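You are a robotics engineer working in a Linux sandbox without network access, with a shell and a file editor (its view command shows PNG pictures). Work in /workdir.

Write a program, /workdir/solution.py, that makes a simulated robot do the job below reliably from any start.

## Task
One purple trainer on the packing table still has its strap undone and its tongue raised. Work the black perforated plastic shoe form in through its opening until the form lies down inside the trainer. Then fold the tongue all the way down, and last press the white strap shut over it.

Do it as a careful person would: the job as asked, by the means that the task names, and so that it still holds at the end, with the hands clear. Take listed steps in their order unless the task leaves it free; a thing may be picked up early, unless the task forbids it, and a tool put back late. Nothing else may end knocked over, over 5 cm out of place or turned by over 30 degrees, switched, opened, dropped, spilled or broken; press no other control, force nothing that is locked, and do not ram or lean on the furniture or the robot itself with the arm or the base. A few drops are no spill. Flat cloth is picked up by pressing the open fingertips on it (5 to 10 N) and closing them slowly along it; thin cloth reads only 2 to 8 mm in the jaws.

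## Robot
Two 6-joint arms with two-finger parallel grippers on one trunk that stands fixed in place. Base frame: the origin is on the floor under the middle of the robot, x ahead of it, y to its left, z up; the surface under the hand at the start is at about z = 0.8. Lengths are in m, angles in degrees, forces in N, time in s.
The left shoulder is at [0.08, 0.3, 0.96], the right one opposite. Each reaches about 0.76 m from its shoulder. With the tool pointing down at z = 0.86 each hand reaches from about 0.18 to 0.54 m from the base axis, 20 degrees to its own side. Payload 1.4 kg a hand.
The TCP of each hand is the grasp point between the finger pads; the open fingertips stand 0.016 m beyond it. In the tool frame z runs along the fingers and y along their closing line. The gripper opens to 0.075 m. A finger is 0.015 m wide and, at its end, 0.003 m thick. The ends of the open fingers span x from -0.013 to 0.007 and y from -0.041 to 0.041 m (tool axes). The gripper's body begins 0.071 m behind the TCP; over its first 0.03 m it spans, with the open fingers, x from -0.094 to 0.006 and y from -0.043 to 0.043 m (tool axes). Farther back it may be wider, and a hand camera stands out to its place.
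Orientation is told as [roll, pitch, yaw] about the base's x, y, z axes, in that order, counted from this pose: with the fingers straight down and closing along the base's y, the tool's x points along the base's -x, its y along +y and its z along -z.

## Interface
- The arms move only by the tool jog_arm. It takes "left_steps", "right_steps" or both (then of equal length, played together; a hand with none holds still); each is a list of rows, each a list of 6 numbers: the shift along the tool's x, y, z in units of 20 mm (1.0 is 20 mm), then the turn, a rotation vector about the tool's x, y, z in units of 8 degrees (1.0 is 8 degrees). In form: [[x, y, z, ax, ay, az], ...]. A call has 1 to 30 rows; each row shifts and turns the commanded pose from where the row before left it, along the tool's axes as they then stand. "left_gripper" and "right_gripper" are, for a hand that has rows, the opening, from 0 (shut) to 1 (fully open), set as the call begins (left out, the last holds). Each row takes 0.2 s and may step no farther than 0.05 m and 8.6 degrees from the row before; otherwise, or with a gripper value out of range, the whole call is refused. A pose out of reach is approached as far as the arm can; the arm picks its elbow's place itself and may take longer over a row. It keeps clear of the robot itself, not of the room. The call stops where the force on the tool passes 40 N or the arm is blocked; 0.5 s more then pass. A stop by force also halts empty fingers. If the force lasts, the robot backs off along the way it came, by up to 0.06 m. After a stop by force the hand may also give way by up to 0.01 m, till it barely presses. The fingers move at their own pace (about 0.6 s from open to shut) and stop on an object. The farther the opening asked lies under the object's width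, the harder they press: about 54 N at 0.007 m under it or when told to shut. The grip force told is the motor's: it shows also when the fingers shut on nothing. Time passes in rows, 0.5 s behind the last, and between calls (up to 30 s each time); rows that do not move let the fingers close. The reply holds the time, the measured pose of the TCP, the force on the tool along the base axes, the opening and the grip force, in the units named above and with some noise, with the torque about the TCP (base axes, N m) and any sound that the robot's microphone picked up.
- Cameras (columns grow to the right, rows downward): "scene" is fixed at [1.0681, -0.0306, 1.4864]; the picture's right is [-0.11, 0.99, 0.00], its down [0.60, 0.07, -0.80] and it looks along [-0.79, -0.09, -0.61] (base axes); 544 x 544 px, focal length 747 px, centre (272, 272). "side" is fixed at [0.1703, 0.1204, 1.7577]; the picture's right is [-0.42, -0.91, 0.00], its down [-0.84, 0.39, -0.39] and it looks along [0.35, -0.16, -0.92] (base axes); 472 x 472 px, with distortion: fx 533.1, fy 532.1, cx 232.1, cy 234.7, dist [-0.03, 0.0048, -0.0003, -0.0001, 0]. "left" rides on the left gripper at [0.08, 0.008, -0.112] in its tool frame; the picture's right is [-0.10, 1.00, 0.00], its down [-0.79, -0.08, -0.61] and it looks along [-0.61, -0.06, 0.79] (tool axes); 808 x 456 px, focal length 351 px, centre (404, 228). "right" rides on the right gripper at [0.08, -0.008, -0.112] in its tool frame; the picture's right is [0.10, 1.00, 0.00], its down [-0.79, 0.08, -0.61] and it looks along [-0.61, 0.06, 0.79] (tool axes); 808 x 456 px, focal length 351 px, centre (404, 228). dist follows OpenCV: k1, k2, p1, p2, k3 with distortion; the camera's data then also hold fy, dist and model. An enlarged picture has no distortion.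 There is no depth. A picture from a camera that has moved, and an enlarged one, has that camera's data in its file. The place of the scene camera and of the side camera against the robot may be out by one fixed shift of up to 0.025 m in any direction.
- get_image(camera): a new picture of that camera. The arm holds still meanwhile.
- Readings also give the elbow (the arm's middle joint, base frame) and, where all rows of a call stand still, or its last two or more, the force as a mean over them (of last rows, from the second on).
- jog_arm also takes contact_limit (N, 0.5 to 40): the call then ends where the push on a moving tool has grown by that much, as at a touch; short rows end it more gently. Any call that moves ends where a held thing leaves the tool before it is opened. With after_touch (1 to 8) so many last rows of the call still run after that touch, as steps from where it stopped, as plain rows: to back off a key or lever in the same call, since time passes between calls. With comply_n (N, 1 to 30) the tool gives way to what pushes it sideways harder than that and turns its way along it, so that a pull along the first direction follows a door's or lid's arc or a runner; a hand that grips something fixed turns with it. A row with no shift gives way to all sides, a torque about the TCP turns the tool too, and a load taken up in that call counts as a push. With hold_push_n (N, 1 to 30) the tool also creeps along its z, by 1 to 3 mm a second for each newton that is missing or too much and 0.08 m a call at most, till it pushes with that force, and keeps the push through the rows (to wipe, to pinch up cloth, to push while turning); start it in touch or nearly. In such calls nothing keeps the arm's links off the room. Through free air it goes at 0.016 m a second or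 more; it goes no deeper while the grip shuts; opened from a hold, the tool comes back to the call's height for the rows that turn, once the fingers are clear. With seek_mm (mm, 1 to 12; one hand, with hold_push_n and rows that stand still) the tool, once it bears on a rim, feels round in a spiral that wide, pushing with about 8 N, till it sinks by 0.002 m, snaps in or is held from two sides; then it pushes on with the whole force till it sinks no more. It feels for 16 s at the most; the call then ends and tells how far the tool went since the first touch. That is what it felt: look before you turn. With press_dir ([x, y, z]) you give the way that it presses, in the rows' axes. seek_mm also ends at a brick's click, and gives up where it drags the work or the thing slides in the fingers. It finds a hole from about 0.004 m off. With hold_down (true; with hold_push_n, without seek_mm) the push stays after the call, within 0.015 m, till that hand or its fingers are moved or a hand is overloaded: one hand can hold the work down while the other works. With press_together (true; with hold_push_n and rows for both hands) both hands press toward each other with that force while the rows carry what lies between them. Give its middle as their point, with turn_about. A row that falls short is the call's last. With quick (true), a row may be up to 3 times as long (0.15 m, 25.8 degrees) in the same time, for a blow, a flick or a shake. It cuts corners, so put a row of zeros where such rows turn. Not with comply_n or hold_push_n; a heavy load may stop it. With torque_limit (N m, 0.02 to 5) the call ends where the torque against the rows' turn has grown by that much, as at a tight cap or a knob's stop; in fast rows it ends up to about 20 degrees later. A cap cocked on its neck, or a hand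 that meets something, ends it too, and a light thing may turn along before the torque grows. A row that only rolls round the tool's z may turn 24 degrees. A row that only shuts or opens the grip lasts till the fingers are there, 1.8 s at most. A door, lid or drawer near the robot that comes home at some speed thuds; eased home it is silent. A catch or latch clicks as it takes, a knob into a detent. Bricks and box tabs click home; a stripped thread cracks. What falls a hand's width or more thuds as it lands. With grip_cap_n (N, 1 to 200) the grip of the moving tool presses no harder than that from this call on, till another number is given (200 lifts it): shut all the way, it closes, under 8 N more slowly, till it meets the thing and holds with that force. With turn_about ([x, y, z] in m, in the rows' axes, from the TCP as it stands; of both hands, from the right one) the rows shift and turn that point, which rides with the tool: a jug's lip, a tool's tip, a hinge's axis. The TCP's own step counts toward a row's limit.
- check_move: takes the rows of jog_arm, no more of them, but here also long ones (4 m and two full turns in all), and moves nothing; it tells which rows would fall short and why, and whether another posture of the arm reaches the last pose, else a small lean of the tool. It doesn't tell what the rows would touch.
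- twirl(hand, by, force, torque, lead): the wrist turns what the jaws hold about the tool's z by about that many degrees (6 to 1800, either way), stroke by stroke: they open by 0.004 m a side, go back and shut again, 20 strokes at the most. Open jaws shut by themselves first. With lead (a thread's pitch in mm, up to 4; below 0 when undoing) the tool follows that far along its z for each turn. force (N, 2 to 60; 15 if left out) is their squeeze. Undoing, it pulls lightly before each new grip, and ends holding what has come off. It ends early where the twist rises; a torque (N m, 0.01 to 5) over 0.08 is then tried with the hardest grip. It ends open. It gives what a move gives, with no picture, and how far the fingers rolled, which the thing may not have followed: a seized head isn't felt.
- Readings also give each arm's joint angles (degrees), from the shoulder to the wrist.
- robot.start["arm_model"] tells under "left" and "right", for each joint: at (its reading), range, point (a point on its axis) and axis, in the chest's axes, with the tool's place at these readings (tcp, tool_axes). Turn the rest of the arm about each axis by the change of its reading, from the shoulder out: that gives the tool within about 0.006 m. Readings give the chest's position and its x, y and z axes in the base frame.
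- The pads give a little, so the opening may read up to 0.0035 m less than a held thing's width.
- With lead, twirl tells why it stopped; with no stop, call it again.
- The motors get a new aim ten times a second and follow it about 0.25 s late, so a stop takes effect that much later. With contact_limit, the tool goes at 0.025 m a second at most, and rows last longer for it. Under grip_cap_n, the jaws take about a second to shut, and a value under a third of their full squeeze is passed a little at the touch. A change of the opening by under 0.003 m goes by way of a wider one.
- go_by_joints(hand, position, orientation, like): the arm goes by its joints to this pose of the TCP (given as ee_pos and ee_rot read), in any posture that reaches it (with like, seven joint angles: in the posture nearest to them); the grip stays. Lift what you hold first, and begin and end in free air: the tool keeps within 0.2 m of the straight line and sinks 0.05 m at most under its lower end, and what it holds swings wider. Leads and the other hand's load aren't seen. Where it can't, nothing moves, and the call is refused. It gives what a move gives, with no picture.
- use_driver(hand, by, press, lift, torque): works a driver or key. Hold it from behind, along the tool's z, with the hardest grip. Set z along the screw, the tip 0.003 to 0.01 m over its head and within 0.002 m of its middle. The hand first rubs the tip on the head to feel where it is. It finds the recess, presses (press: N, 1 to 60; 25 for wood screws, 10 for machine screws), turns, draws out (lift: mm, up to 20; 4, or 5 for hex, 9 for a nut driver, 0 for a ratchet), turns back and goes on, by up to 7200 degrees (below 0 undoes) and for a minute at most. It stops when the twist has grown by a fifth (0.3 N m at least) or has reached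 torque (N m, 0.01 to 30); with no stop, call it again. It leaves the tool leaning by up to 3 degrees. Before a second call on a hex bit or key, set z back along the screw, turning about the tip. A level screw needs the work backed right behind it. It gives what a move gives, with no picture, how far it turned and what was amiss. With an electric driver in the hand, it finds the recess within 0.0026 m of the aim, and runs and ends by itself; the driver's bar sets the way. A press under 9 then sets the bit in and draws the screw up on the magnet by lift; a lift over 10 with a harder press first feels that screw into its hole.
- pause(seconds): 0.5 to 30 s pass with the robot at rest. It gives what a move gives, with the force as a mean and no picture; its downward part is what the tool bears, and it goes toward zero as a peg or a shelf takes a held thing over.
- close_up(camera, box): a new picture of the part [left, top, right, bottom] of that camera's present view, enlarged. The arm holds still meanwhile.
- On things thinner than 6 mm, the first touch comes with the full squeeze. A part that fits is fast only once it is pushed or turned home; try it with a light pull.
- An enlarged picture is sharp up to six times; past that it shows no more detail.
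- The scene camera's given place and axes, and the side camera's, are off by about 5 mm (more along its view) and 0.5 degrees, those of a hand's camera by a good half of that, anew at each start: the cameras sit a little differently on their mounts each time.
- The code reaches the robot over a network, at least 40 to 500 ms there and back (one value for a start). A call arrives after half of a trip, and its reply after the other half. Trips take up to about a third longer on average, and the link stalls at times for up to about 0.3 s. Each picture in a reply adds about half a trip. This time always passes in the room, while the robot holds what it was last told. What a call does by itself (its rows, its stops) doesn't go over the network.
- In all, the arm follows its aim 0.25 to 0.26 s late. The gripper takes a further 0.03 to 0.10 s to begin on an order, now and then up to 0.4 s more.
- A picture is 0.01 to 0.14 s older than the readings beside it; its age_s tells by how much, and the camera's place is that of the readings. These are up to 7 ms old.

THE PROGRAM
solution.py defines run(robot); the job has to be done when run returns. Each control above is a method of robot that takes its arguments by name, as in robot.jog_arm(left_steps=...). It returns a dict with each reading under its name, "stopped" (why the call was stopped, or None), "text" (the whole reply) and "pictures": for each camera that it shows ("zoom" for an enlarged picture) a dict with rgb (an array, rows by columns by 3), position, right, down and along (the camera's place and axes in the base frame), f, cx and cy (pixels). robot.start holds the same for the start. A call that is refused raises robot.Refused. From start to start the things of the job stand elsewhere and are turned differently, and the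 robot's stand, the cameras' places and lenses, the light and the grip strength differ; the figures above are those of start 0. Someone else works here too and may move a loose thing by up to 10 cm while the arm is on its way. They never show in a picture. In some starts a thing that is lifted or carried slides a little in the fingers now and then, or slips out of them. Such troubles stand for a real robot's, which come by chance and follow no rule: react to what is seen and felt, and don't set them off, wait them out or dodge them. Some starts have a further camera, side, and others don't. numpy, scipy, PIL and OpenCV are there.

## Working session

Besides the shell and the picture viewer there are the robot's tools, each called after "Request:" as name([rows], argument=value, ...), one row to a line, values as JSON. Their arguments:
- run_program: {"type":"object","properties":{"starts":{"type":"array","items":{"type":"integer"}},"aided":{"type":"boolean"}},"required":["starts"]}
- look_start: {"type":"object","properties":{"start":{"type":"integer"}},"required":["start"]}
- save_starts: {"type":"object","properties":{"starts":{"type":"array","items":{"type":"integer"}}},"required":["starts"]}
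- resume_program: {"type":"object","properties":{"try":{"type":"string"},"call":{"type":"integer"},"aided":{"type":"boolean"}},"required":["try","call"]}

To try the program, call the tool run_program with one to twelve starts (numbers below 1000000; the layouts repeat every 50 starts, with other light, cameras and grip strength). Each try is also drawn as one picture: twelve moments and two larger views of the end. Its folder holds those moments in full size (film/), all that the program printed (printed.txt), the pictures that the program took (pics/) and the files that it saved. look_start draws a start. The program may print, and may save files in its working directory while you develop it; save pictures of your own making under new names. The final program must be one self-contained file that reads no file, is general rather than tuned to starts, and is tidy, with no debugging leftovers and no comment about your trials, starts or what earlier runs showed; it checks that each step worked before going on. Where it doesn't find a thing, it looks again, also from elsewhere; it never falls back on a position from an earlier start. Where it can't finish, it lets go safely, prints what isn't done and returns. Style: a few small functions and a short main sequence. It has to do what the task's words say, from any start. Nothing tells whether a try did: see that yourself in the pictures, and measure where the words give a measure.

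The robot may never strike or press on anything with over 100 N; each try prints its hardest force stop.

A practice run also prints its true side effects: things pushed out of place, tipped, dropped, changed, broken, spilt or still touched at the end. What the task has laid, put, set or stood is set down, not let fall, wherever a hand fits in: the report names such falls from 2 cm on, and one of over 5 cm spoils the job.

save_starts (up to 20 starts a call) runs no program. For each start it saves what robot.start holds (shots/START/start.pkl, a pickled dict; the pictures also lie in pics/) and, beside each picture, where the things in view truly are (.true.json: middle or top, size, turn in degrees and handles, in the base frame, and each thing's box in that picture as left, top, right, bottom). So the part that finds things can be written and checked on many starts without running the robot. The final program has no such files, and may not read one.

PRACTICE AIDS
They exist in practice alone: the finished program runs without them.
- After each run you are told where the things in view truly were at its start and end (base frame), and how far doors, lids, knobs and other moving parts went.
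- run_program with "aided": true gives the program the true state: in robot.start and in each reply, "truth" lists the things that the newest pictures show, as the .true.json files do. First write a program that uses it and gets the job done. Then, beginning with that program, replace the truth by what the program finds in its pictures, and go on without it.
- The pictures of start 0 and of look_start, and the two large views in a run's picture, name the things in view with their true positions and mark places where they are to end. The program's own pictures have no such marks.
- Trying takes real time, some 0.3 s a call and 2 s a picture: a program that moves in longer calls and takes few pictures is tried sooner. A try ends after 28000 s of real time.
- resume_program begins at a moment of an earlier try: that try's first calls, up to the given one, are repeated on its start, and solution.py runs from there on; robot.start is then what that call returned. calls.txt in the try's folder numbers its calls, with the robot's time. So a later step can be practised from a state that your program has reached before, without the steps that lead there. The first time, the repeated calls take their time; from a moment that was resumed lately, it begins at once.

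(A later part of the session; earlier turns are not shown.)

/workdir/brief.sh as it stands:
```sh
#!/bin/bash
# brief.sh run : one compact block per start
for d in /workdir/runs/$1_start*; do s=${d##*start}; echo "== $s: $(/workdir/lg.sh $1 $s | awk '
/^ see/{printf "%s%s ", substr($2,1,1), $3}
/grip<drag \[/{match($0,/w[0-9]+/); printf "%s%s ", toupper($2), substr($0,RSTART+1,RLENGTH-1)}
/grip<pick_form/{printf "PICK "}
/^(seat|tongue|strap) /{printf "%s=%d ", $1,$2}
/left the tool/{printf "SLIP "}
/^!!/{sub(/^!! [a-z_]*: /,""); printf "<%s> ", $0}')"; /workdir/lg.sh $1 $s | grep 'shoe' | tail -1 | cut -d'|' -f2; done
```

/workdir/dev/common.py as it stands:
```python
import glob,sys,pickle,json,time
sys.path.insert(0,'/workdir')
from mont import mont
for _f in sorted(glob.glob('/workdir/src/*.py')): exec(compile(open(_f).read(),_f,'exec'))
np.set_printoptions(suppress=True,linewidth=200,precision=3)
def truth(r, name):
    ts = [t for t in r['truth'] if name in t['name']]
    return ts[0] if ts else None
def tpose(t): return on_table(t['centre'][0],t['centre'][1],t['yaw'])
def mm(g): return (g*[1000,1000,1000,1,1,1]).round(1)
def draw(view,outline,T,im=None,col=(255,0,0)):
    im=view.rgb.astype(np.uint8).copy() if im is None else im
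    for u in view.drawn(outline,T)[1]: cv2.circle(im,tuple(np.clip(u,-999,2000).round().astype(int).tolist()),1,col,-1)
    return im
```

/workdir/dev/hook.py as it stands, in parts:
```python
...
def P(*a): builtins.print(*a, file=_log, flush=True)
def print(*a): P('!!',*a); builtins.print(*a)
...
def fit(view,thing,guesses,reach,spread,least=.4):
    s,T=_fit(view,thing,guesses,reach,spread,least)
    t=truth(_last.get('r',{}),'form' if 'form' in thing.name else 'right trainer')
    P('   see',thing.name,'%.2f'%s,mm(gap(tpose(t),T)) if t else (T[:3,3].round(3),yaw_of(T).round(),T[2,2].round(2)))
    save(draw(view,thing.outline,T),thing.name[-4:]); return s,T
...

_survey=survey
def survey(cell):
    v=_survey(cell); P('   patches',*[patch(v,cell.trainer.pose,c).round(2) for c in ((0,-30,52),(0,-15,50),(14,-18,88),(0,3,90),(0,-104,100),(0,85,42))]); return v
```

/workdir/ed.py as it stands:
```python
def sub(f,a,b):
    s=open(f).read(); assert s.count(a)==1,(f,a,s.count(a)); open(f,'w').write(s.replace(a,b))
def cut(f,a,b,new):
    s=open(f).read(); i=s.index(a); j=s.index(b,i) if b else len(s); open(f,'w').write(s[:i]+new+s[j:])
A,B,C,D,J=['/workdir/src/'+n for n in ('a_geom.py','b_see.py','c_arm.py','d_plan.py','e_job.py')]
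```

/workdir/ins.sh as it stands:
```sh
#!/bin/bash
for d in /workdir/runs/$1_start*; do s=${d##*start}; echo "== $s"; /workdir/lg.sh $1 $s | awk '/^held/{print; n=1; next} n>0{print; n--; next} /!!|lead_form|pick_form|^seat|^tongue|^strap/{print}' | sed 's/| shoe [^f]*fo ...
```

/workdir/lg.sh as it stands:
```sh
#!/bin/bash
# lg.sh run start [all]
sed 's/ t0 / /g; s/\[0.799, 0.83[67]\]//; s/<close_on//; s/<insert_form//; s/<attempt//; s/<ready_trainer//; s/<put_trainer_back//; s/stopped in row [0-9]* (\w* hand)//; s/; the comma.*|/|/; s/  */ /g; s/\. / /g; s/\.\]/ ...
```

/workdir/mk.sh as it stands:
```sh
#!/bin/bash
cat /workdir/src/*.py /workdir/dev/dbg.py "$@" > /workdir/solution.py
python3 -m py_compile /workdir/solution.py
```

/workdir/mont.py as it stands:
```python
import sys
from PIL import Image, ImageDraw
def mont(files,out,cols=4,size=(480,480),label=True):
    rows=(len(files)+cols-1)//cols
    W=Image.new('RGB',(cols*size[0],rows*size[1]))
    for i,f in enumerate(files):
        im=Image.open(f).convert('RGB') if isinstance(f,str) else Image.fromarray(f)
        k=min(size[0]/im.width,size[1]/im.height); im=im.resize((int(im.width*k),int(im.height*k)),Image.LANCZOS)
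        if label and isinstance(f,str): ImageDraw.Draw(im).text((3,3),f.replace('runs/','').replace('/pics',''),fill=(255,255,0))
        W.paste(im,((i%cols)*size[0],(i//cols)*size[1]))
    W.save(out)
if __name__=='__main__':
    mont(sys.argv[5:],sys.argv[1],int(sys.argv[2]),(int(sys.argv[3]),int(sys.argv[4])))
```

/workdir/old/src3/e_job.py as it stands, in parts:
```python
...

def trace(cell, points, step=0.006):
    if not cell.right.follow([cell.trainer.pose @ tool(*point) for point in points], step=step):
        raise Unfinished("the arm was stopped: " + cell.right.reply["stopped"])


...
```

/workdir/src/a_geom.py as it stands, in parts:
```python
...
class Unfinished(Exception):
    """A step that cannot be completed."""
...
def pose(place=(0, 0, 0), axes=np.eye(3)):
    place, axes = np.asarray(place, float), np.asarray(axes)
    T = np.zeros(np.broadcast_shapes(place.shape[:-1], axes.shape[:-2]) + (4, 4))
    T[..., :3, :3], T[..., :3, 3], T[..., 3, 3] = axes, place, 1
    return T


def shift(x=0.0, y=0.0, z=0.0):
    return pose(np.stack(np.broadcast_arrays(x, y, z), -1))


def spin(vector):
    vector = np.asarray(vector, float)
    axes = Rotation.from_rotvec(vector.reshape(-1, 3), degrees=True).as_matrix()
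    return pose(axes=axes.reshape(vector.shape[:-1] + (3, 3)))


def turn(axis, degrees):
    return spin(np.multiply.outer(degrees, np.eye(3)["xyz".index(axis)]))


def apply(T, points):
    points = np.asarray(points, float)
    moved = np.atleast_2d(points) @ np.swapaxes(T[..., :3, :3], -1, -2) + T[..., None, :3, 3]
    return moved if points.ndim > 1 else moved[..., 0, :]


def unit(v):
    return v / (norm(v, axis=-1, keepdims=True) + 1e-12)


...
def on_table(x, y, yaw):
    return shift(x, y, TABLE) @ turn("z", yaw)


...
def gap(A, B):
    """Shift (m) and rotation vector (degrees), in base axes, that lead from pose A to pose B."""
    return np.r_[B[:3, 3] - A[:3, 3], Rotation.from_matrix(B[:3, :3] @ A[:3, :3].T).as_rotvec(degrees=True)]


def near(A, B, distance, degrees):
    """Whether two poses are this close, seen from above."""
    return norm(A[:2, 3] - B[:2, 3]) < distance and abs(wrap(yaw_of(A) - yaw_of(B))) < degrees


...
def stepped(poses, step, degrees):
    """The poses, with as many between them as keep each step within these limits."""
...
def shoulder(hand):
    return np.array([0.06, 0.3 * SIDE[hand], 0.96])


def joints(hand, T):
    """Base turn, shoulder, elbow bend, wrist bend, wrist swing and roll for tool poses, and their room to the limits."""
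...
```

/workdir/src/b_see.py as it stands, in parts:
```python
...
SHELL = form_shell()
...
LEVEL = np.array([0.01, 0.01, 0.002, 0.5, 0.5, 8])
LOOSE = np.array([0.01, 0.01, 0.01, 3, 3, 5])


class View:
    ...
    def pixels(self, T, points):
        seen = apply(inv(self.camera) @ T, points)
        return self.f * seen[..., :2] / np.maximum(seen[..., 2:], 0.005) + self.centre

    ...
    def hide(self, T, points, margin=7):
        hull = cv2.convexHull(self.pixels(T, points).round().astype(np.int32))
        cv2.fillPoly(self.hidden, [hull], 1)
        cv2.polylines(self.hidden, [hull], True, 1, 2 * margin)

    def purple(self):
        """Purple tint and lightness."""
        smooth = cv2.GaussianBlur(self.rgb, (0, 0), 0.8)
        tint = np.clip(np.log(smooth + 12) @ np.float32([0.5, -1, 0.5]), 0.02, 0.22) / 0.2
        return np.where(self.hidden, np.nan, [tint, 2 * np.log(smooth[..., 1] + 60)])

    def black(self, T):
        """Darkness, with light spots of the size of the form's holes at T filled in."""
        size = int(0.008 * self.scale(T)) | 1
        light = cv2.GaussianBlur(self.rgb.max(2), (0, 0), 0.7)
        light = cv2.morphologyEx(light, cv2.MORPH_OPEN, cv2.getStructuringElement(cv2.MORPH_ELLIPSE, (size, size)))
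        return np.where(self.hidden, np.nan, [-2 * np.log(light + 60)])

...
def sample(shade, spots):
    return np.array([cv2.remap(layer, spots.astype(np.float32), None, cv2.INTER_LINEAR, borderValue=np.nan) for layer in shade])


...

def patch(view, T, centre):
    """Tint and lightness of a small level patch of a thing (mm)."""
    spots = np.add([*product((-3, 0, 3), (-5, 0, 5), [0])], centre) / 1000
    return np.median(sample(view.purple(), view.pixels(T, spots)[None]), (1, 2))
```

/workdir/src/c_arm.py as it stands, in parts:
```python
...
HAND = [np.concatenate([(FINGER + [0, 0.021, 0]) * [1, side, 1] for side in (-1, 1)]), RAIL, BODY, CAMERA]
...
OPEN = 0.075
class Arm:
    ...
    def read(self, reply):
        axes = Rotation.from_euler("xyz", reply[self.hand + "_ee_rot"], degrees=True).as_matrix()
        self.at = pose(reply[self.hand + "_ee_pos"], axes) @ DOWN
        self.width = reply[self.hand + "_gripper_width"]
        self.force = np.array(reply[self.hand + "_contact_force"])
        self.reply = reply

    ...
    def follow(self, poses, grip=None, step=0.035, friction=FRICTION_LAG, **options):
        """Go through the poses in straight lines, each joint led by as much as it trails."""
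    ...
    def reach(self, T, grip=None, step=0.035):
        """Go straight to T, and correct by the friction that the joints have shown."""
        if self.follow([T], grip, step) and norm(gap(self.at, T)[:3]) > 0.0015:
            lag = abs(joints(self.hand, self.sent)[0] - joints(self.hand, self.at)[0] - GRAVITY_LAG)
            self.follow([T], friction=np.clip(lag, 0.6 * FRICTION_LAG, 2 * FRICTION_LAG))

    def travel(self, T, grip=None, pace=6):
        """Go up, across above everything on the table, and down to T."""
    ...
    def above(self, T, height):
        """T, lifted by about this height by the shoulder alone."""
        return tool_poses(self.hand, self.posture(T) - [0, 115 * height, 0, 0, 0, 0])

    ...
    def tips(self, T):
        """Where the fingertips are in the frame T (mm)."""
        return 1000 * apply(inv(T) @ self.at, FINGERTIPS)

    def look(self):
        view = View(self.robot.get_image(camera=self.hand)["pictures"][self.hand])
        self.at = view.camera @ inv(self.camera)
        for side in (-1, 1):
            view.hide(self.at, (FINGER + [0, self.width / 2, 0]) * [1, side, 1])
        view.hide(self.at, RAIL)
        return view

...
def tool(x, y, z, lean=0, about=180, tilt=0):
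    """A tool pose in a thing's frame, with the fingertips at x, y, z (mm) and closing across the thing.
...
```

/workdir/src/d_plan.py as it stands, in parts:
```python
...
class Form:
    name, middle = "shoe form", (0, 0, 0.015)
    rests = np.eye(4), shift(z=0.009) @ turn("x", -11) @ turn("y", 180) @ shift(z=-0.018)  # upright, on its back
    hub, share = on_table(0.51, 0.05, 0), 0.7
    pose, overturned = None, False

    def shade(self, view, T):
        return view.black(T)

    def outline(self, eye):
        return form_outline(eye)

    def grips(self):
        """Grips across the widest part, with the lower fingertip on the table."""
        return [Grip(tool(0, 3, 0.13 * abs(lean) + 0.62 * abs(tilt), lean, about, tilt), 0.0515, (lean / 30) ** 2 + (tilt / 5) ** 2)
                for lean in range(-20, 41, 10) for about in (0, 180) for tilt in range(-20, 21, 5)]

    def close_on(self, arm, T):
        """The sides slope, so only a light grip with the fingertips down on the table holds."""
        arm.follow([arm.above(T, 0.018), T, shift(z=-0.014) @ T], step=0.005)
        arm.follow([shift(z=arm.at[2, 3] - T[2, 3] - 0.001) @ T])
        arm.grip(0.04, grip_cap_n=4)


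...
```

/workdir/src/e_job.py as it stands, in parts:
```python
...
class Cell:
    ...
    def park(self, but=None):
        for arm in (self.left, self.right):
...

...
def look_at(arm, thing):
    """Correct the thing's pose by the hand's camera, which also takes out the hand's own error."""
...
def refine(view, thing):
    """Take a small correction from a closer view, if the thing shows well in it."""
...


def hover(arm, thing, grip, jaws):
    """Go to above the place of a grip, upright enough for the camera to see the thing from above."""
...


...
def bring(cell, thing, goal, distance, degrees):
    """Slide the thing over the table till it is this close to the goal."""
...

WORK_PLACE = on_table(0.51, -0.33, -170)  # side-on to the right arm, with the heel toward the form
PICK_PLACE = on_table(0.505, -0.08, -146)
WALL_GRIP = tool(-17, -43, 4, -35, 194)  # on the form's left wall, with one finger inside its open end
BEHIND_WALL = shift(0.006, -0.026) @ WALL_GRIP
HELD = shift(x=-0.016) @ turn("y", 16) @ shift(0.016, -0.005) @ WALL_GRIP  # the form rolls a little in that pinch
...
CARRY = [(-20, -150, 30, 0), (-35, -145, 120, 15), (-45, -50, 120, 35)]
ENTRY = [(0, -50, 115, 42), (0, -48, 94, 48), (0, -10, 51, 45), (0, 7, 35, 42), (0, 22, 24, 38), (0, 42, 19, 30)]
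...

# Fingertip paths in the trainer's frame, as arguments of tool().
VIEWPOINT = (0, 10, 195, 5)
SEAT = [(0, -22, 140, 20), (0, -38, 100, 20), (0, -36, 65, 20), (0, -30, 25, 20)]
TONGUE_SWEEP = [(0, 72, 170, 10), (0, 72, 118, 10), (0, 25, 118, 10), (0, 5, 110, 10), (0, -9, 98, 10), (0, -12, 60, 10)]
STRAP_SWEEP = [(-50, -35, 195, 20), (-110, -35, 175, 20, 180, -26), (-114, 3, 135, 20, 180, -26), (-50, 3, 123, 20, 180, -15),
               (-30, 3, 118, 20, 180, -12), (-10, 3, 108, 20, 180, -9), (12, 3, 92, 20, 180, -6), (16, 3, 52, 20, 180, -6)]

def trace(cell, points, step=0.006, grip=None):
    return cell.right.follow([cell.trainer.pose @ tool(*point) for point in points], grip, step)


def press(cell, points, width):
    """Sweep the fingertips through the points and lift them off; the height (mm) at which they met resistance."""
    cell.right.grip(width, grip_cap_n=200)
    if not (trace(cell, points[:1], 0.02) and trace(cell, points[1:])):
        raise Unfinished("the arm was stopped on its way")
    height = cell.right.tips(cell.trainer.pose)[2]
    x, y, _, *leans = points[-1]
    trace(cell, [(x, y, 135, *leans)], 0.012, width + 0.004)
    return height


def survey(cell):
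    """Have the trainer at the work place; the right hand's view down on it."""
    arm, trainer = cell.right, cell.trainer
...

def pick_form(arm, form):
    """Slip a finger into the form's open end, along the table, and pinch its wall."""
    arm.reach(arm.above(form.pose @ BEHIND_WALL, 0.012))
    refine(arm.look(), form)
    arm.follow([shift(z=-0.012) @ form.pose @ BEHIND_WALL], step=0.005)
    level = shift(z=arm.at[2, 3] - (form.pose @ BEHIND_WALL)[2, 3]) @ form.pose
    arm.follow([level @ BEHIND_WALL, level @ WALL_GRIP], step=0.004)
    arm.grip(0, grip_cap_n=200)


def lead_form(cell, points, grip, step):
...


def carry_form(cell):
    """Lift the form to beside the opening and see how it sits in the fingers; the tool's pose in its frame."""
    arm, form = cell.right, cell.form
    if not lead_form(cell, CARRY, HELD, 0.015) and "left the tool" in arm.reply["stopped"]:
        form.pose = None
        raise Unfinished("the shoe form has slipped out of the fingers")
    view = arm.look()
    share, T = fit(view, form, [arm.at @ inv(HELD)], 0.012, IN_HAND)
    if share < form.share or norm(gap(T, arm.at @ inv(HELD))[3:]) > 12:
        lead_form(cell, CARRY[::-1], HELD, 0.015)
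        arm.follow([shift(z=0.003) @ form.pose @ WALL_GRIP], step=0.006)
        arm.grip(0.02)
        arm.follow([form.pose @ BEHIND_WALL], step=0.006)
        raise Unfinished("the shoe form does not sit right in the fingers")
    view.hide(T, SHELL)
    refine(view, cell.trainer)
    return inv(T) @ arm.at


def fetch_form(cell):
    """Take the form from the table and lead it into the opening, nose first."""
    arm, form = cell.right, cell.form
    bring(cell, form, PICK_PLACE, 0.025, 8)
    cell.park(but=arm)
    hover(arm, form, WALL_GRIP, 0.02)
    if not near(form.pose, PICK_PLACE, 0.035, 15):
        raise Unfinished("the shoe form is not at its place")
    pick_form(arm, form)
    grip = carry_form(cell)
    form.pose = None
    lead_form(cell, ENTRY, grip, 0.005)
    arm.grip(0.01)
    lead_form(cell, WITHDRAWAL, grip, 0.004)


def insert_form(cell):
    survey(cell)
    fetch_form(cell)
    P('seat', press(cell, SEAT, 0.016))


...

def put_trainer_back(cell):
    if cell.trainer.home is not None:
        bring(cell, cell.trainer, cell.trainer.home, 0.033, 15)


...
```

```bash
cd /workdir && ./brief.sh 038; grep -h patches runs/038_start*/log.txt | sed 's/patches//; s/  */ /g'; ./lg.sh 038 2 | grep -A4 'grip<pick_form' | head -8 | sed 's/| shoe [^f]*form/|/'; for s in 2 5; do ./lg.sh 038 $s | sed -n '/^strap/,$p' | grep -v 'see\|patches' | sed 's/| shoe [^f]*form/|/' | cut -c1-130; done; ./lg.sh 038 4 | grep -B6 '!!' | cut -c1-130
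```

```text
== 17: t.92 t.82 t.88 R8 t.91 f1.00 f1.00 f.74 L53 f.99 f.94 PICK f.79 t.58 seat=59 t.93 tongue=84 t.80 strap=87 t.78 t.75 t.53 R8 t.81 t.73 R70 
 shoe [.588 -.147] 118 form [3 12 39] y-13 t2 [.819 .86] tg -0 st -0.0
== 18: t.98 t.91 t.73 R7 t.91 f1.00 f.98 f.93 L52 f1.00 f.76 L53 f.98 f.75 PICK f.84 t.80 seat=56 t.92 tongue=85 t.81 strap=9 t.80 t.78 t.76 R68 
 shoe [.537 -.239] 68 form [2 -2 40] y0 t3 [.819 .861] tg -0 st -0.0
== 19: t.92 t.81 t.89 R7 t.92 f1.00 f1.00 f.92 L52 f1.00 f.76 L52 f1.00 f.85 PICK f.88 t.73 seat=52 t.91 tongue=79 t.78 strap=89 t.76 t.82 t.79 R68 t.90 t.85 R70 
 shoe [.557 -.063] 127 form [3 4 40] y3 t3 [.819 .86] tg -0 st -0.0
== 2: t.89 t.82 t.62 R8 t.91 f.97 f1.00 f.99 L52 f1.00 f.81 L50 f.97 f1.00 PICK f.69 <the form does not sit right in the fingers> t.91 f.99 <the form is not at its place> t.90 f1.00 f.79 R52 f.97 f.89 PICK f.80 t.57 seat=56 t.92 tongue=88 t.79 strap=93 t.78 t.71 t.46 R8 
 shoe [.545 -.235] -51 form [2 2 40] y-3 t3 [.819 .86] tg 1 st -0.0
== 4: t1.00 t.80 t.76 R14 t.87 t.80 R8 t.90 f1.00 f1.00 f.95 L52 f.94 f.75 L52 SLIP f.86 f.81 R52 f1.00 f.91 PICK f.78 t.55 seat=56 t.93 <a place is out of the arm's reach> t.84 t.79 R7 t.90 tongue=87 t.74 strap=94 t.69 t.81 t.79 R69 t.87 t.40 R70 
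 shoe [.64 -.122] 89 form [1 7 40] y-4 t2 [.819 .86] tg -0 st -0.0
== 5: t.94 t.79 t.57 R8 t.89 t.81 R8 t.83 f1.00 f1.00 f.89 L50 f.98 f.87 PICK f.92 t.39 seat=55 t.91 tongue=89 t.77 strap=94 t.77 t.79 t.68 R68 t.51 t.59 <a finger came down on the trainer> t.68 t.65 R9 
 shoe [.65 -.207] 14 form [2 0 40] y-5 t3 [.819 .861] tg 1.7 st -0.0
 [ 1.05 10.17] [ 1.1 10.24] [ 0.93 10.65] [1.1 9.82] [ 0.31 11.07] [nan nan]
 [0.49 9.26] [0.17 9.24] [ 1. 10.3] [0.16 9.28] [ 0.54 10.89] [nan nan]
 [ 1.1 10.35] [ 1.1 10.65] [ 0.16 11.23] [ 1.08 10.66] [ 0.54 10.81] [nan nan]
 [ 0.8 10.55] [ 0.1 11.42] [ 0.18 11.29] [ 0.1 11.42] [ 0.44 10.95] [nan nan]
 [ 1.01 10.23] [ 1.03 10.23] [ 0.9 10.51] [1.1 9.76] [ 0.42 10.9 ] [nan nan]
 [0.27 9.45] [0.37 9.26] [0.65 8.99] [0.21 9.69] [ 0.69 10.83] [nan nan]
 [ 1.1 10.28] [ 1.1 10.61] [ 0.18 11.23] [ 1.1 10.59] [ 0.7 10.73] [nan nan]
 [ 1.1 10.08] [ 0.1 11.33] [ 0.2 10.93] [ 0.1 11.34] [ 0.7 10.56] [nan nan]
 [ 1.1 10.09] [ 1.1 10.15] [ 1.09 10.4 ] [1.1 9.87] [ 0.49 10.97] [nan nan]
 [0.3 9.67] [0.53 9.33] [0.91 9.26] [0.5 9.4] [ 0.54 10.91] [nan nan]
 [ 1.1 10.27] [ 1.1 10.61] [ 0.28 11.24] [ 1.1 10.63] [ 0.62 10.79] [nan nan]
 [1.1 9.91] [ 0.1 11.33] [ 0.32 11. ] [ 0.1 11.32] [ 0.66 10.74] [nan nan]
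 [ 1.1 10.02] [ 1.1 10.07] [ 1.1 10.16] [1.1 9.98] [ 0.39 11.19] [nan nan]
 [1.1 9.93] [ 1.1 10.02] [ 1.1 10.07] [1.1 9.9] [ 0.47 10.98] [nan nan]
 [1.1 9.88] [1.1 9.95] [ 1.1 10.04] [1.1 9.87] [ 0.52 11. ] [nan nan]
 [0.18 9.55] [0.17 9.33] [0.75 9.34] [0.26 9.43] [ 0.43 11.17] [nan nan]
 [ 1.1 10.27] [ 1.1 10.66] [ 0.18 11.38] [ 1.1 10.67] [ 0.54 11.01] [nan nan]
 [ 1.1 10.09] [ 0.1 11.49] [ 0.24 11.28] [ 0.1 11.49] [ 0.53 11.04] [nan nan]
 [1.1 9.99] [1.1 9.99] [ 1.02 10.32] [1.1 9.76] [ 0.32 10.93] [nan nan]
 [0.11 9.67] [0.3 9.05] [0.75 9.38] [0.35 9.43] [ 0.54 10.83] [nan nan]
 [0.13 9.77] [0.47 9.17] [0.78 9.7 ] [0.29 9.45] [ 0.4 11.03] [nan nan]
 [ 1.1 10.22] [ 1.1 10.51] [ 0.21 11.16] [ 1.1 10.52] [ 0.54 10.72] [nan nan]
 [ 1.1 10.01] [ 0.1 11.39] [ 0.24 11.05] [ 0.1 11.4] [ 0.73 10.74] [nan nan]
 [ 1.1 10.13] [ 1.1 10.18] [ 1.03 10.37] [1.1 9.92] [ 0.12 11.22] [nan nan]
 [0.21 9.33] [0.42 9.18] [0.71 9.09] [0.28 9.42] [ 0.34 11.11] [nan nan]
 [ 1.1 10.59] [ 1.1 10.78] [ 0.1 11.46] [ 1.06 10.77] [ 0.38 11.06] [nan nan]
 [ 1.1 10.48] [ 0.1 11.49] [ 0.14 11.37] [ 0.1 11.49] [ 0.43 11.07] [nan nan]
163s r grip<pick_form<fetch_form [0.8 0.6 0.1] w0 F1 | [-48 -230 25] y22 t14 [.797 .852]
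169s r lead_form<carry_form [1.7 -0.3 -0.9] w0 F-0 | [-44 -81 164] y-3 t30 [.921 1.007]
 see form .69 [-0 4.1 144 33 8.4 0.1]
174s r lead_form<carry_form [0.4 -0.1 1.1] w0 F1 | [-8 -201 41] y-3 t4 [.819 .863]
176s r carry_form<fetch_form [-0.6 -1 -3 ] w0 F-1 | [-46 -227 29] y22 t14 [.801 .857]
--
255s r grip<pick_form<fetch_form [1.8 0.8 1.5] w0 F2 | [-43 -233 25] y34 t14 [.797 .852]
261s r lead_form<carry_form [-0.1 -0.5 -0.3] w0 F2 | [-44 -81 160] y-2 t31 [.916 1.004]
strap 93.90162518507371
339s r grip<survey<survey [-1.2 1.6 -0.7] w75 F-1 | 
360s r grip<drag [4.8 1.6 1.9] w8 F0 | [3 2 42] y-3 t4 [.821 .864] tg 1.3 st 0.3 ci 1.1
366s r drag<bring [-10.9 1.5 -1 ] w8 F1 | [3 3 45] y-4 t5 [.824 .866] tg 1.2 st 0.5 ci 1.4
370s r grip<drag<bring [-11.3 1.6 -0.5] w41 F0 | [2 2 40] y-3 t3 [.819 .86] tg 1 st -0.0
strap 94.03150082304514
220s r grip<survey<survey [1.8 0.7 2.4] w75 F0 | 
231s r grip<drag [1.2 1.4 -0.7] w68 F3 | [3 -2 40] y-4 t3 [.819 .861] tg 2.4 st -0.0
240s r drag<bring [-4.7 -2.8 0.3] w68 F-2 | [2 -1 41] y-4 t3 [.819 .862] tg 2.2 st -0.0
243s r grip<drag<bring [-5.2 -3.7 0.7] w75 F1 | [2 -1 40] y-4 t3 [.819 .861] tg 2.1 st -0.0
262s r grip<drag<bring [7.3 2.4 16.3] w41 F4 | 
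!! put_trainer_back: a finger came down on the trainer
275s r grip<drag [4.2 0 6.1] w9 F2 | [2 -0 40] y-4 t3 [.819 .862] tg 2 st -0.0
277s r drag<bring [-9 0.4 -10.6] w8 F-0 | [3 0 46] y-4 t9 [.822 .869] tg 1.9 st -0.0
280s r grip<drag<bring [12.8 1.2 13.1] w41 F3 | [2 0 40] y-5 t3 [.819 .861] tg 1.7 st -0.0
224s r trace<press [0 -37 56] w16 F14 | shoe [.529 -.32] -157 form [1 6 40] y-4 t2 [.819 .86]
seat 56.13131229342567
231s r grip<survey<survey [-2.9 2.7 -2.6] w75 F0 | 
 see trainer .93 [8.7 -2.4 0.5 -1.7 -1.5 -0.3]
 patches [.11 9.67] [0.3 9.05] [.75 9.38] [.35 9.43] [.54 1.83] [nan nan]
234s r grip<press<fold_tongue [-3 2.6 -2.6] w20 F1 | 
!! fold_tongue: a place is out of the arm's reach
```

```bash
cd /workdir && for s in 2 5 4 19; do ./lg.sh 038 $s | sed -n '/^seat/,/^strap/p' | grep trace | sed 's/| shoe [^f]*form[^t]*t[0-9]* \[[^]]*\]/|/' | cut -c1-130; echo; done; cat > dev/t11.py <<'E'
exec(open('dev/common.py').read())
class A: hand='right'
def need(poses):
    worst=0
    for T in stepped(list(poses),.02,6):
        across = unit(np.cross(T[:3, 3] - shoulder('right'), (0, 0, 1)))
        q, room = joints('right', pose(T[:3, 3], (spin(np.outer(np.arange(50), across)) @ T)[:, :3, :3]))
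        worst=max(worst,99 if room.max()<0 else np.argmax(room >= min(2, room.max())))
    return worst
fp=lambda pts:np.array([pose(np.divide(nose, 1000)) @ turn("x", -pitch) @ shift(y=-0.0535)@HELD for *nose, pitch in pts])
tp=lambda pts:np.array([tool(*p) for p in pts])
sets=[fp(CARRY),fp(ENTRY),tp([VIEWPOINT]),tp(SEAT),tp(TONGUE_SWEEP),tp(STRAP_SWEEP)]
for dx,dy in ((0,0),(.03,0),(-.03,0),(0,.03),(0,-.03)):
    print(dx,dy,' | '.join('%d: '%yaw+' '.join('%d'%need(on_table(.51+dx,-.33+dy,yaw)@s) for s in sets) for yaw in (-195,-185,-175,-165,-158)))
for dx,dy in ((0,0),(.03,0),(-.03,0),(0,.03),(0,-.03)):
    print(dx,dy,[(yaw,int(need(on_table(.505+dx,-.08+dy,yaw)@np.array([BEHIND_WALL,WALL_GRIP])))) for yaw in range(-176,-120,10)])
E
python3 dev/t11.py; python3 mont.py pics/a.png 3 500 282 $(for s in 2 4 17; do n=$(grep -c ' see' <(sed '/carry_form/q' runs/038_start$s/log.txt)); ls runs/038_start$s/d$(printf %02d $((n+1)))*; done)
```

```text
308s r trace<press [-2 -11 88] w19 F12 | tg -0.0
310s r trace<press [-1 -13 132] w24 F-3 | tg 1.6
332s r trace<press [3 2 94] w0 F16 | tg 1.4 st -0.0
334s r trace<press [16 2 134] w4 F-2 | tg 1.4 st -0.0

192s r trace<press [-1 -10 90] w20 F13 | tg -0.0
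193s r trace<press [-0 -11 134] w24 F1 | tg 2.5
213s r trace<press [6 3 94] w0 F17 | tg 2.4 st -0.0
214s r trace<press [17 2 136] w4 F-1 | tg 2.4 st -0.0

282s r trace<press [1 -12 87] w20 F14 | tg -0.0
303s r trace<press [2 0 95] w0 F18 | tg -0 st -0.0

214s r trace<press [-2 -11 80] w20 F10 | tg -0.0
237s r trace<press [6 3 90] w0 F16 | tg -0 st -0.0

0 0 -195: 40 0 9 0 4 13 | -185: 21 0 9 1 7 15 | -175: 3 0 9 3 9 16 | -165: 0 0 9 6 25 17 | -158: 0 0 9 6 99 99
0.03 0 -195: 48 1 12 3 8 19 | -185: 28 0 12 5 10 19 | -175: 9 0 12 7 12 20 | -165: 0 0 12 9 14 21 | -158: 0 0 12 49 99 99
-0.03 0 -195: 32 0 6 0 1 9 | -185: 14 0 6 0 4 11 | -175: 0 0 6 0 6 12 | -165: 0 0 6 3 27 14 | -158: 0 0 7 3 99 99
0 0.03 -195: 46 0 8 0 3 12 | -185: 28 0 9 0 6 14 | -175: 8 0 9 2 8 15 | -165: 0 0 9 5 10 17 | -158: 0 0 9 6 99 99
0 -0.03 -195: 34 0 9 0 5 14 | -185: 14 0 9 2 8 15 | -175: 0 0 9 5 10 17 | -165: 0 0 9 7 99 99 | -158: 0 0 24 99 99 99
0 0 [(-176, 25), (-166, 14), (-156, 1), (-146, 0), (-136, 0), (-126, 0)]
0.03 0 [(-176, 31), (-166, 20), (-156, 7), (-146, 0), (-136, 0), (-126, 99)]
-0.03 0 [(-176, 19), (-166, 8), (-156, 0), (-146, 0), (-136, 0), (-126, 0)]
0 0.03 [(-176, 32), (-166, 22), (-156, 9), (-146, 0), (-136, 0), (-126, 0)]
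0 -0.03 [(-176, 18), (-166, 6), (-156, 0), (-146, 0), (-136, 0), (-126, 99)]
```

View /workdir/pics/a.png

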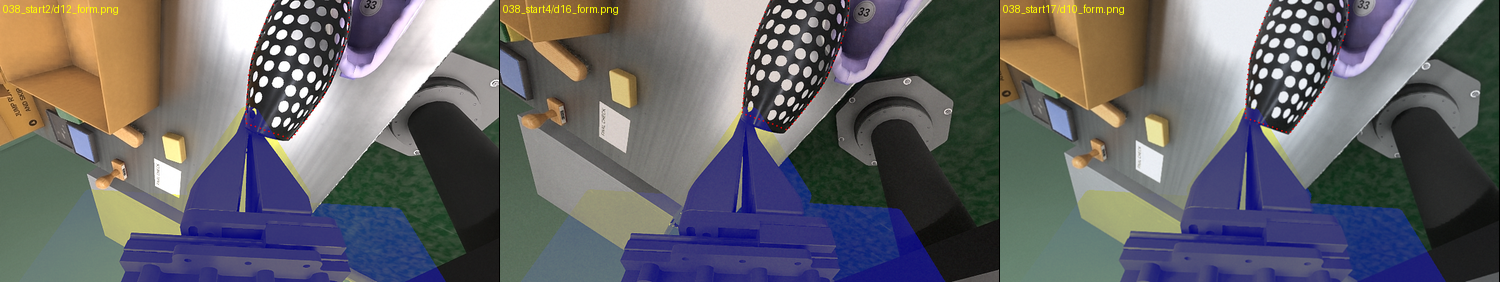

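```bash
cd /workdir && cat > e_.py <<'E'
from ed import *
cut(J,'WORK_PLACE = ','# Fingertip paths','''WORK_PLACE = on_table(0.505, -0.33, 180)  # side-on to the right arm, with the heel toward the form
PICK_PLACE = on_table(0.505, -0.08, -143)
WALL_GRIP = tool(-17, -43, 4, -35, 194)  # on the form's left wall, with one finger inside its open end
BEHIND_WALL = shift(0.006, -0.026) @ WALL_GRIP
HELD = shift(x=-0.016) @ turn("y", 16) @ shift(0.016, -0.005) @ WALL_GRIP  # the form rolls a little in that pinch
RIM_GRIP = tool(-21, -30, 21, -35, 194)  # on the wall of a form that lies on its back

# The form's way in the trainer's frame: x, y, z of its nose (mm) and how far the nose points down.
BESIDE = [(-45, -50, 120, 35)]
ENTRY = [(0, -50, 115, 42), (0, -48, 94, 48), (0, -10, 51, 45), (0, 7, 35, 42), (0, 22, 24, 38), (0, 42, 19, 30)]
WITHDRAWAL = [(0, 22, 34, 36), (0, 5, 70, 45)]

''')
cut(J,'def press(','def survey(','''def press(cell, points, width):
    """Sweep the fingertips through the points and ease them off; the height (mm) at which they met resistance."""
    cell.right.grip(width, grip_cap_n=200)
    if not (trace(cell, points[:1], 0.02) and trace(cell, points[1:])):
        raise Unfinished("the arm was stopped on its way")
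    height = cell.right.tips(cell.trainer.pose)[2]
    x, y, _, *leans = points[-1]
    trace(cell, [(x, y, height + 6, *leans)], 0.003)
    trace(cell, [(x, y, 135, *leans)], 0.012)
    return height


''')
sub(J,'''def trace(cell, points, step=0.006, grip=None):
    return cell.right.follow([cell.trainer.pose @ tool(*point) for point in points], grip, step)''','''def trace(cell, points, step=0.006):
    return cell.right.follow([cell.trainer.pose @ tool(*point) for point in points], step=step)''')
cut(J,'def survey(','def pick_form(','''def survey(cell):
    """Have the trainer at the work place and look down on it; the colour seen in the front part of its opening."""
    arm, trainer = cell.right, cell.trainer
    bring(cell, trainer, WORK_PLACE, 0.03, 12)
    cell.park(but=arm)
    arm.travel(trainer.pose @ tool(*VIEWPOINT))
    arm.grip(OPEN)
    view = look_at(arm, trainer)
    if not near(trainer.pose, WORK_PLACE, 0.03, 12):
        raise Unfinished("the trainer is not at the work place")
    return view.colour(trainer.pose @ shift(0, 0.003, 0.09))


def turn_over(arm, form):
    """Pinch the upturned wall, stand the form on its nose away from the trainer and let it tip onto its base."""
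    arm.reach(arm.above(form.pose @ RIM_GRIP, 0.03))
    refine(arm.look(), form)
    arm.follow([shift(z=0.02) @ form.pose @ RIM_GRIP, form.pose @ RIM_GRIP], step=0.005)
    arm.grip(0, grip_cap_n=200)
    way = [shift(y=y, z=z) @ form.pose @ turn("x", -pitch) for y, z, pitch in ((0, 0.03, 0), (0.14, 0.07, 100), (0.14, 0.055, 110))]
    arm.follow(way @ RIM_GRIP, step=0.012)
    arm.grip(0.02)
    arm.follow([shift(z=0.06) @ arm.at @ shift(z=-0.02)], step=0.008)
    form.pose = None


''')
cut(J,'def carry_form(','def put_trainer_back(','''def carry_form(cell):
    """Lift the form to beside the opening and see how it sits in the fingers; the tool's pose in its frame."""
    arm, form = cell.right, cell.form
    lift = [shift(z=0.003) @ form.pose @ WALL_GRIP, shift(z=0.03) @ form.pose @ HELD, shift(z=0.13) @ form.pose @ turn("x", -15) @ HELD]
    if not (arm.follow(lift, step=0.015) and lead_form(cell, BESIDE, HELD, 0.015)) and "left the tool" in arm.reply["stopped"]:
        form.pose = None
        raise Unfinished("the shoe form has slipped out of the fingers")
    view, expected = arm.look(), arm.at @ inv(HELD)
    share, T = fit(view, form, [expected], 0.012, IN_HAND)
    if share < 0.5 or norm(gap(T, expected)[3:]) > 12:
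        arm.follow(lift[::-1], step=0.01)
        arm.grip(0.02)
        arm.follow([form.pose @ BEHIND_WALL], step=0.006)
        raise Unfinished("the shoe form does not sit right in the fingers")
    view.hide(T, SHELL)
    refine(view, cell.trainer)
    return inv(T) @ arm.at


def fetch_form(cell):
    """Take the form from the table and lead it into the opening, nose first."""
    arm, form = cell.right, cell.form
    bring(cell, cell.trainer, WORK_PLACE, 0.03, 12)
    bring(cell, form, PICK_PLACE, 0.02, 6)
    survey(cell)
    hover(arm, form, WALL_GRIP, 0.02)
    if not near(form.pose, PICK_PLACE, 0.03, 11):
        raise Unfinished("the shoe form is not at its place")
    if form.overturned:
        turn_over(arm, form)
        raise Unfinished("the shoe form had to be turned over")
    pick_form(arm, form)
    form.lifted = True
    grip = carry_form(cell)
    form.pose = None
    lead_form(cell, ENTRY, grip, 0.005)
    arm.grip(0.01)
    lead_form(cell, WITHDRAWAL, grip, 0.004)


def insert_form(cell):
    if not cell.form.lifted or survey(cell) != "black":
        fetch_form(cell)
    if not 38 < press(cell, SEAT, 0.016) < 70:
        raise Unfinished("the shoe form does not lie in the trainer")


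def fold_tongue(cell):
    survey(cell)
    if not 72 < press(cell, TONGUE_SWEEP, 0.02) < 100:
        raise Unfinished("the tongue is not down")
    cell.trainer.tongue = 0


def press_strap(cell):
    survey(cell)
    if press(cell, STRAP_SWEEP, 0) > 106 or survey(cell) != "white":
        raise Unfinished("the strap is not shut")
    cell.trainer.strap_shut = True


''')
sub(D,"    pose, overturned = None, False","    pose, overturned, lifted = None, False, False")
cut(B,'def patch(',None,'')
sub(B,'''    def black(self, T):''','''    def colour(self, T):
        """Whether the picture is purple, white or black round the place T."""
        spots = self.pixels(T, [*product((-0.003, 0, 0.003), (-0.005, 0, 0.005), [0])])
        tint, light = np.median(sample(self.purple(), spots[None]), (1, 2))
        return "purple" if tint > 0.75 else "white" if light > 10.3 else "black"

    def black(self, T):''')
sub(B,'''LOOSE = np.array([0.01, 0.01, 0.01, 3, 3, 5])
''','''LOOSE = np.array([0.01, 0.01, 0.01, 3, 3, 5])
IN_HAND = np.array([0.004, 0.004, 0.004, 8, 8, 8])
''')
cut('dev/hook.py','_survey=survey',None,'''_survey=survey
def survey(cell):
    v=_survey(cell); P('colour',v); return v
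_press=press
def press(cell,pts,w):
    h=_press(cell,pts,w); P('seat' if pts is SEAT else 'tongue' if pts is TONGUE_SWEEP else 'strap','%d'%h); return h
''')
E
python3 e_.py; sed -i 's|^/left the tool/|/^colour/{printf "%s ", $2}\n/left the tool/|' brief.sh; grep -l 't16[0-9]\|t170' runs/*/log.txt; grep -n 't16[0-9]' $(grep -l 't16[0-9]' runs/*/log.txt | tail -1) | head -2; tail -3 $(dirname $(grep -l 't16[0-9]' runs/*/log.txt | tail -1))/calls.txt; grep -n ' 1[78][0-9]\.' runs/038_start5/calls.txt
```

```text
runs/015_start11/log.txt
runs/017_start18/log.txt
runs/029_start0/log.txt
runs/029_start18/log.txt
23:116s r travel<insert_form [0. 0. 0.] w43 F-1 stopped in row 11 (right hand): the held thing left the tool; the comm | shoe [0.481, -0.313, 0.852] 18.0 t0 form [185. 250.  10.] y-86 t169 [0.781, 0.839]
25:118s l grip<attempt<run [-1.7 -1.1  2.1] w75 F1  | shoe [0.481, -0.313, 0.852] 18.0 t0 form [185. 249.   9.] y-87 t169 [0.781, 0.837]
84 190.6 s jog_arm
85 191.6 s jog_arm
86 192.6 s jog_arm
76:76 172.8 s jog_arm
77:77 174.9 s jog_arm
78:78 176.9 s jog_arm
79:79 178.7 s jog_arm
80:80 179.7 s jog_arm
81:81 179.8 s get_image
82:82 181.6 s jog_arm
83:83 182.6 s jog_arm
84:84 184.0 s jog_arm
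```

```bash
cd /workdir && ./mk.sh dev/hook.py; grep ' 12[0-9]\.\| 13[0-9]\.' runs/029_start18/calls.txt
```

```text
55 120.8 s jog_arm
56 127.5 s jog_arm
57 129.8 s jog_arm
58 136.5 s jog_arm
59 137.5 s jog_arm
60 137.6 s get_image
```

Request:
resume_program(try="029_start18", call=56, aided=true)

```text
start 18: the program ran to its end; ended at 403 s after 116 calls; force stops 0; side effects: shoe p was pushed out of place; picture: runs/039_start18/film.png
truly, at the start (base frame, m): small shoe form middle [0.505, 0.146, 0.818], turned 133.0 degrees; small purple right trainer middle [0.539, -0.231, 0.852], turned 69.0 degrees; shoe tongue middle [0.508, -0.219, 0.903], turned to 75.0 degrees (shut 0.0, open 75.0); hook-and-loop strap middle [0.515, -0.286, 0.882], turned to 88.0 degrees (shut 0.0, open 88.0); strap end middle [0.507, -0.305, 0.936], turned to 70.4 degrees (shut 0.0, open 70.0); inner side of the collar middle [0.56, -0.269, 0.871], turned to -0.0 degrees (shut 0.0, open 28.0); outer side of the collar middle [0.58, -0.216, 0.871], turned to -0.0 degrees (shut 0.0, open 28.0); check card middle [0.68, 0.14, 0.8], turned -88.0 degrees; outer side of the collar middle [0.715, -0.429, 0.871], turned to -0.0 degrees (shut 0.0, open 28.0); inner side of the collar middle [0.72, -0.485, 0.871], turned to -0.0 degrees (shut 0.0, open 28.0); strap end middle [0.752, -0.423, 0.869], turned to -0.0 degrees (shut 0.0, open 70.0); shoe tongue middle [0.747, -0.455, 0.879], turned to -0.0 degrees (shut 0.0, open 75.0); small purple left trainer middle [0.751, -0.455, 0.852], turned -86.0 degrees; top drawer middle [0.612, 0.53, 0.661], slid to 0.0 (shut 0.0, open 0.415); crepe rubber block middle [0.66, 0.01, 0.81], turned -78.0 degrees; shoe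 box middle [0.81, -0.21, 0.855], turned -180.0 degrees
truly, at the end (base frame, m): small shoe form middle [0.503, -0.349, 0.833], turned 14.0 degrees; small purple right trainer middle [0.484, -0.315, 0.852], turned 23.0 degrees; shoe tongue middle [0.472, -0.284, 0.903], turned to 75.0 degrees (shut 0.0, open 75.0); hook-and-loop strap middle [0.436, -0.333, 0.888], turned to 69.6 degrees (shut 0.0, open 88.0); strap end middle [0.441, -0.33, 0.945], turned to 55.7 degrees (shut 0.0, open 70.0); inner side of the collar middle [0.472, -0.357, 0.871], turned to -0.0 degrees (shut 0.0, open 28.0); outer side of the collar middle [0.524, -0.334, 0.871], turned to -0.0 degrees (shut 0.0, open 28.0)
truly, parts that move: shoe tongue turns from 0 (shut) to 75 (open) degrees: 75 at the start, 75 to 75 on the way, 75 at the end; hook-and-loop strap turns from 0 (shut) to 88 (open) degrees: 88 at the start, 69.3 to 88 on the way, 69.6 at the end; strap end turns from 0 (shut) to 70 (open) degrees: 70.4 at the start, 70.4 to 70.4 on the way, 70.4 at the end; inner side of the collar turns from 0 (shut) to 28 (open) degrees: -0 at the start, -0 to -0 on the way, -0 at the end; outer side of the collar turns from 0 (shut) to 28 (open) degrees: -0 at the start, -0 to -0 on the way, -0 at the end; outer side of the collar turns from 0 (shut) to 28 (open) degrees: -0 at the start, -0 to -0 on the way, -0 at the end; inner side of the collar turns from 0 (shut) to 28 (open) degrees: -0 at the start, -0 to -0 on the way, -0 at the end; strap end turns from 0 (shut) to 70 (open) degrees: -0 at the start, -0 to -0 on the way, -0 at the end
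insert_form: a place is out of the arm's reach
insert_form: the shoe form is not where it was
insert_form: the shoe form is not where it was
insert_form: the shoe form is not where it was
insert_form: the shoe form is not where it was
insert_form: the shoe form is not where it was
Not done: insert_form, fold_tongue, press_strap
```

```bash
cd /workdir && ./brief.sh 039; ./lg.sh 039 18 | grep 'turn_over\|trace' | sed 's/| shoe [^f]*form/|/'
```

```text
== 18: t.96 t.89 t.84 R7 f.50 f.96 f.78 f.47 R53 f.97 f.95 L53 t.92 purple f.96 f.93 <a place is out of the arm's reach> t.88 black f.24 <the form is not where it was> f.78 f.32 <the form is not where it was> f.79 f.24 <the form is not where it was> f.78 f.18 <the form is not where it was> f.78 f.27 <the form is not where it was> t.86 t.83 R7 <!! Not done: insert_form fold_tongue press_strap> 
 shoe [.484 -.315] 23 form [4 -39 33] y-9 t172 [.807 .859] st 69.6
276s r grip<turn_over<fetch_form [-2.1 -2.7 1.6] w0 F2 | [-18 -249 12] y-148 t166 [.781 .842]
```

```bash
cd /workdir && ./lg.sh 039 18 | sed -n '8,34p' | sed 's/| shoe [^f]*form/|/' | cut -c1-140; python3 mont.py pics/a.png 3 500 300 runs/039_start18/d0[4-8]*.png runs/039_start18/d11*.png
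```

```text
 see form .50 [134.8 -109.5 26.7 113.7 131.9 -14.8]
 see form .96 [-2.8 -4.4 26.6 -59.6 158.1 -0.1]
 see form .78 [6.4 11.1 28.1 -56 159.4 0.1]
 see form .47 [1.7 7.3 31.9 -56.6 159.1 0.2]
194s r grip<drag [0.9 -2.3 2.3] w53 F3 | [-102 -299 9] y104 t169 [.781 .838]
199s r drag<bring [-4.8 -3.3 -0.5] w53 F-0 | [-39 -358 12] y176 t167 [.782 .841]
201s r grip<drag<bring [-4.7 -2.4 -2.2] w75 F2 | [-39 -359 9] y176 t169 [.781 .837]
 see form .97 [-0.1 -6.2 21.9 -170.1 -5.4 1.2]
 see form .95 [2.4 -5.2 23.9 -170.3 -6.3 1.4]
235s l grip<drag [-0.1 -0.7 2.5] w53 F1 | [-39 -359 9] y177 t168 [.781 .838]
239s l drag<bring [0.1 0.7 0.5] w53 F-0 | [-17 -250 11] y-147 t169 [.783 .839]
241s l grip<drag<bring [0.6 -0.1 0.1] w75 F1 | [-16 -249 9] y-147 t169 [.781 .837]
263s r grip<survey<survey [-4.3 1.1 -1.5] w75 F-3 | 
 see trainer .92 [-0.7 -8.1 2.1 -2.1 0.3 -3 ]
colour purple
 see form .96 [-0 -0.7 31.9 -129.7 -108 -0.8]
 see form .93 [-0.8 -0.2 32.4 -129.7 -108 -0.8]
276s r grip<turn_over<fetch_form [-2.1 -2.7 1.6] w0 F2 | [-18 -249 12] y-148 t166 [.781 .842]
!! insert_form: a place is out of the arm's reach
282s r travel<survey [-2.4 -1.2 0.2] w0 F-3 | [18 25 173] y157 t132 [.917 1.028]
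285s r grip<survey<survey [-2.6 -1.9 0 ] w74 F1 | [5 -40 34] y-11 t171 [.807 .861]
 see trainer .88 [0.2 -7.7 0.8 -1.7 -0.1 -3.4]
colour black
 see form .24 [-27.8 250.2 26.6 54.7 -166.5 -15.6]
!! insert_form: the form is not where it was
 see form .78 [29.1 -37.1 26.6 168.6 -11.5 0 ]
312s r travel<hover [9.9 1.5 17 ] w75 F3 | [5 -40 34] y-11 t171 [.807 .861] st 81.4
```

View /workdir/pics/a.png

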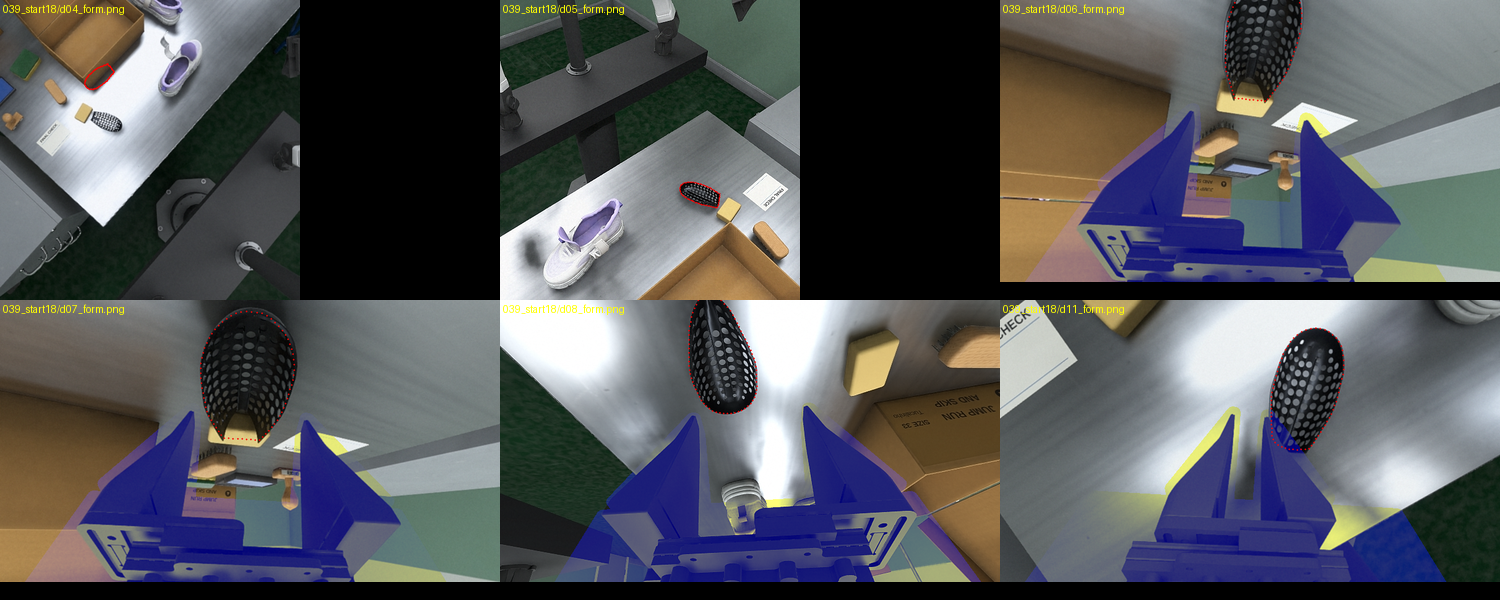

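```bash
cd /workdir && cat > /tmp/t.py <<'E'
exec(open('dev/common.py').read())
B=Form.rests[1]
for place in ((.505,.06,-143),(.48,.04,-143),(.46,.03,-143),(.48,.04,-125),(.48,.04,-160),(.50,.04,-175),(.52,.05,170),(.52,.05,150),(.52,.05,130)):
  o=''
  for z,p in ((.03,0),(.06,50),(.06,100),(.055,110)):
    F=shift(z=z)@on_table(*place)@turn('x',-p); T=F@RIM_GRIP; q,r=joints('right',T)
    o+=' | %s r%.0f'%(q.round().astype(int),r)
  print(place,o,'form %.0f hand %.0f'%(1000*(apply(F@B,SHELL)[:,2].min()-.8),1000*(apply(T,np.concatenate(HAND))[:,2].min()-.8)))
E
python3 /tmp/t.py
```

```text
(0.505, 0.06, -143)  | [ 55  81   0 102 -35  85] r-64 | [ 38  70   0 101  15  98] r-46 | [ 22  79   0 115  65 121] r-72 | [ 20  84   0 128  73 137] r-92 form -3 hand 3
(0.48, 0.04, -143)  | [ 56  81   0 103 -35  84] r-34 | [ 38  69   0 103  15  98] r-16 | [ 21  79   0 118  65 123] r-44 | [ 19  84   0 131  73 140] r-65 form -3 hand 3
(0.46, 0.03, -143)  | [ 57  80   0 104 -35  82] r-16 | [39 61 14 96 15 97] r4 | [ 21  78   0 118  65 124] r-23 | [ 18  84   0 132  73 141] r-44 form -3 hand 3
(0.48, 0.04, -125)  | [ 57  60  40  71 -34 105] r13 | [ 38  69   0 108  17 117] r-25 | [ 23  82   0 140  57 152] r-120 | [ 21  87   0 153  61 167] r-141 form -3 hand 3
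(0.48, 0.04, -160)  | [ 54  82   0 112 -33  66] r-91 | [39 69  0 99 12 80] r-10 | [20 52 51 57 64 84] r24 | [18 54 57 46 75 80] r13 form -3 hand 3
(0.5, 0.04, -175)  | [ 51  83   0 118 -29  53] r-146 | [38 69  0 95  9 66] r-21 | [21 41 74 22 56 57] r32 | [18 44 82 -2 65 45] r23 form -3 hand 3
(0.52, 0.05, 170)  | [ 47  83   0 122 -25  41] r-202 | [38 70  0 93  4 52] r-41 | [24 37 85  2 43 39] r45 | [ 21  41  93 -22  48  30] r40 form -3 hand 3
(0.52, 0.05, 150)  | [ 43  84   0 127 -17  26] r-235 | [38 70  0 92 -2 32] r-43 | [ 30  31  98 -13  20  24] r61 | [ 28  35 107 -36  23  20] r38 form -3 hand 3
(0.52, 0.05, 130)  | [ 39  84   0 130  -9  13] r-251 | [39 70  0 94 -8 13] r-48 | [ 38  29 102 -17  -6  12] r58 | [ 38  33 111 -40  -6  12] r34 form -3 hand 3
```

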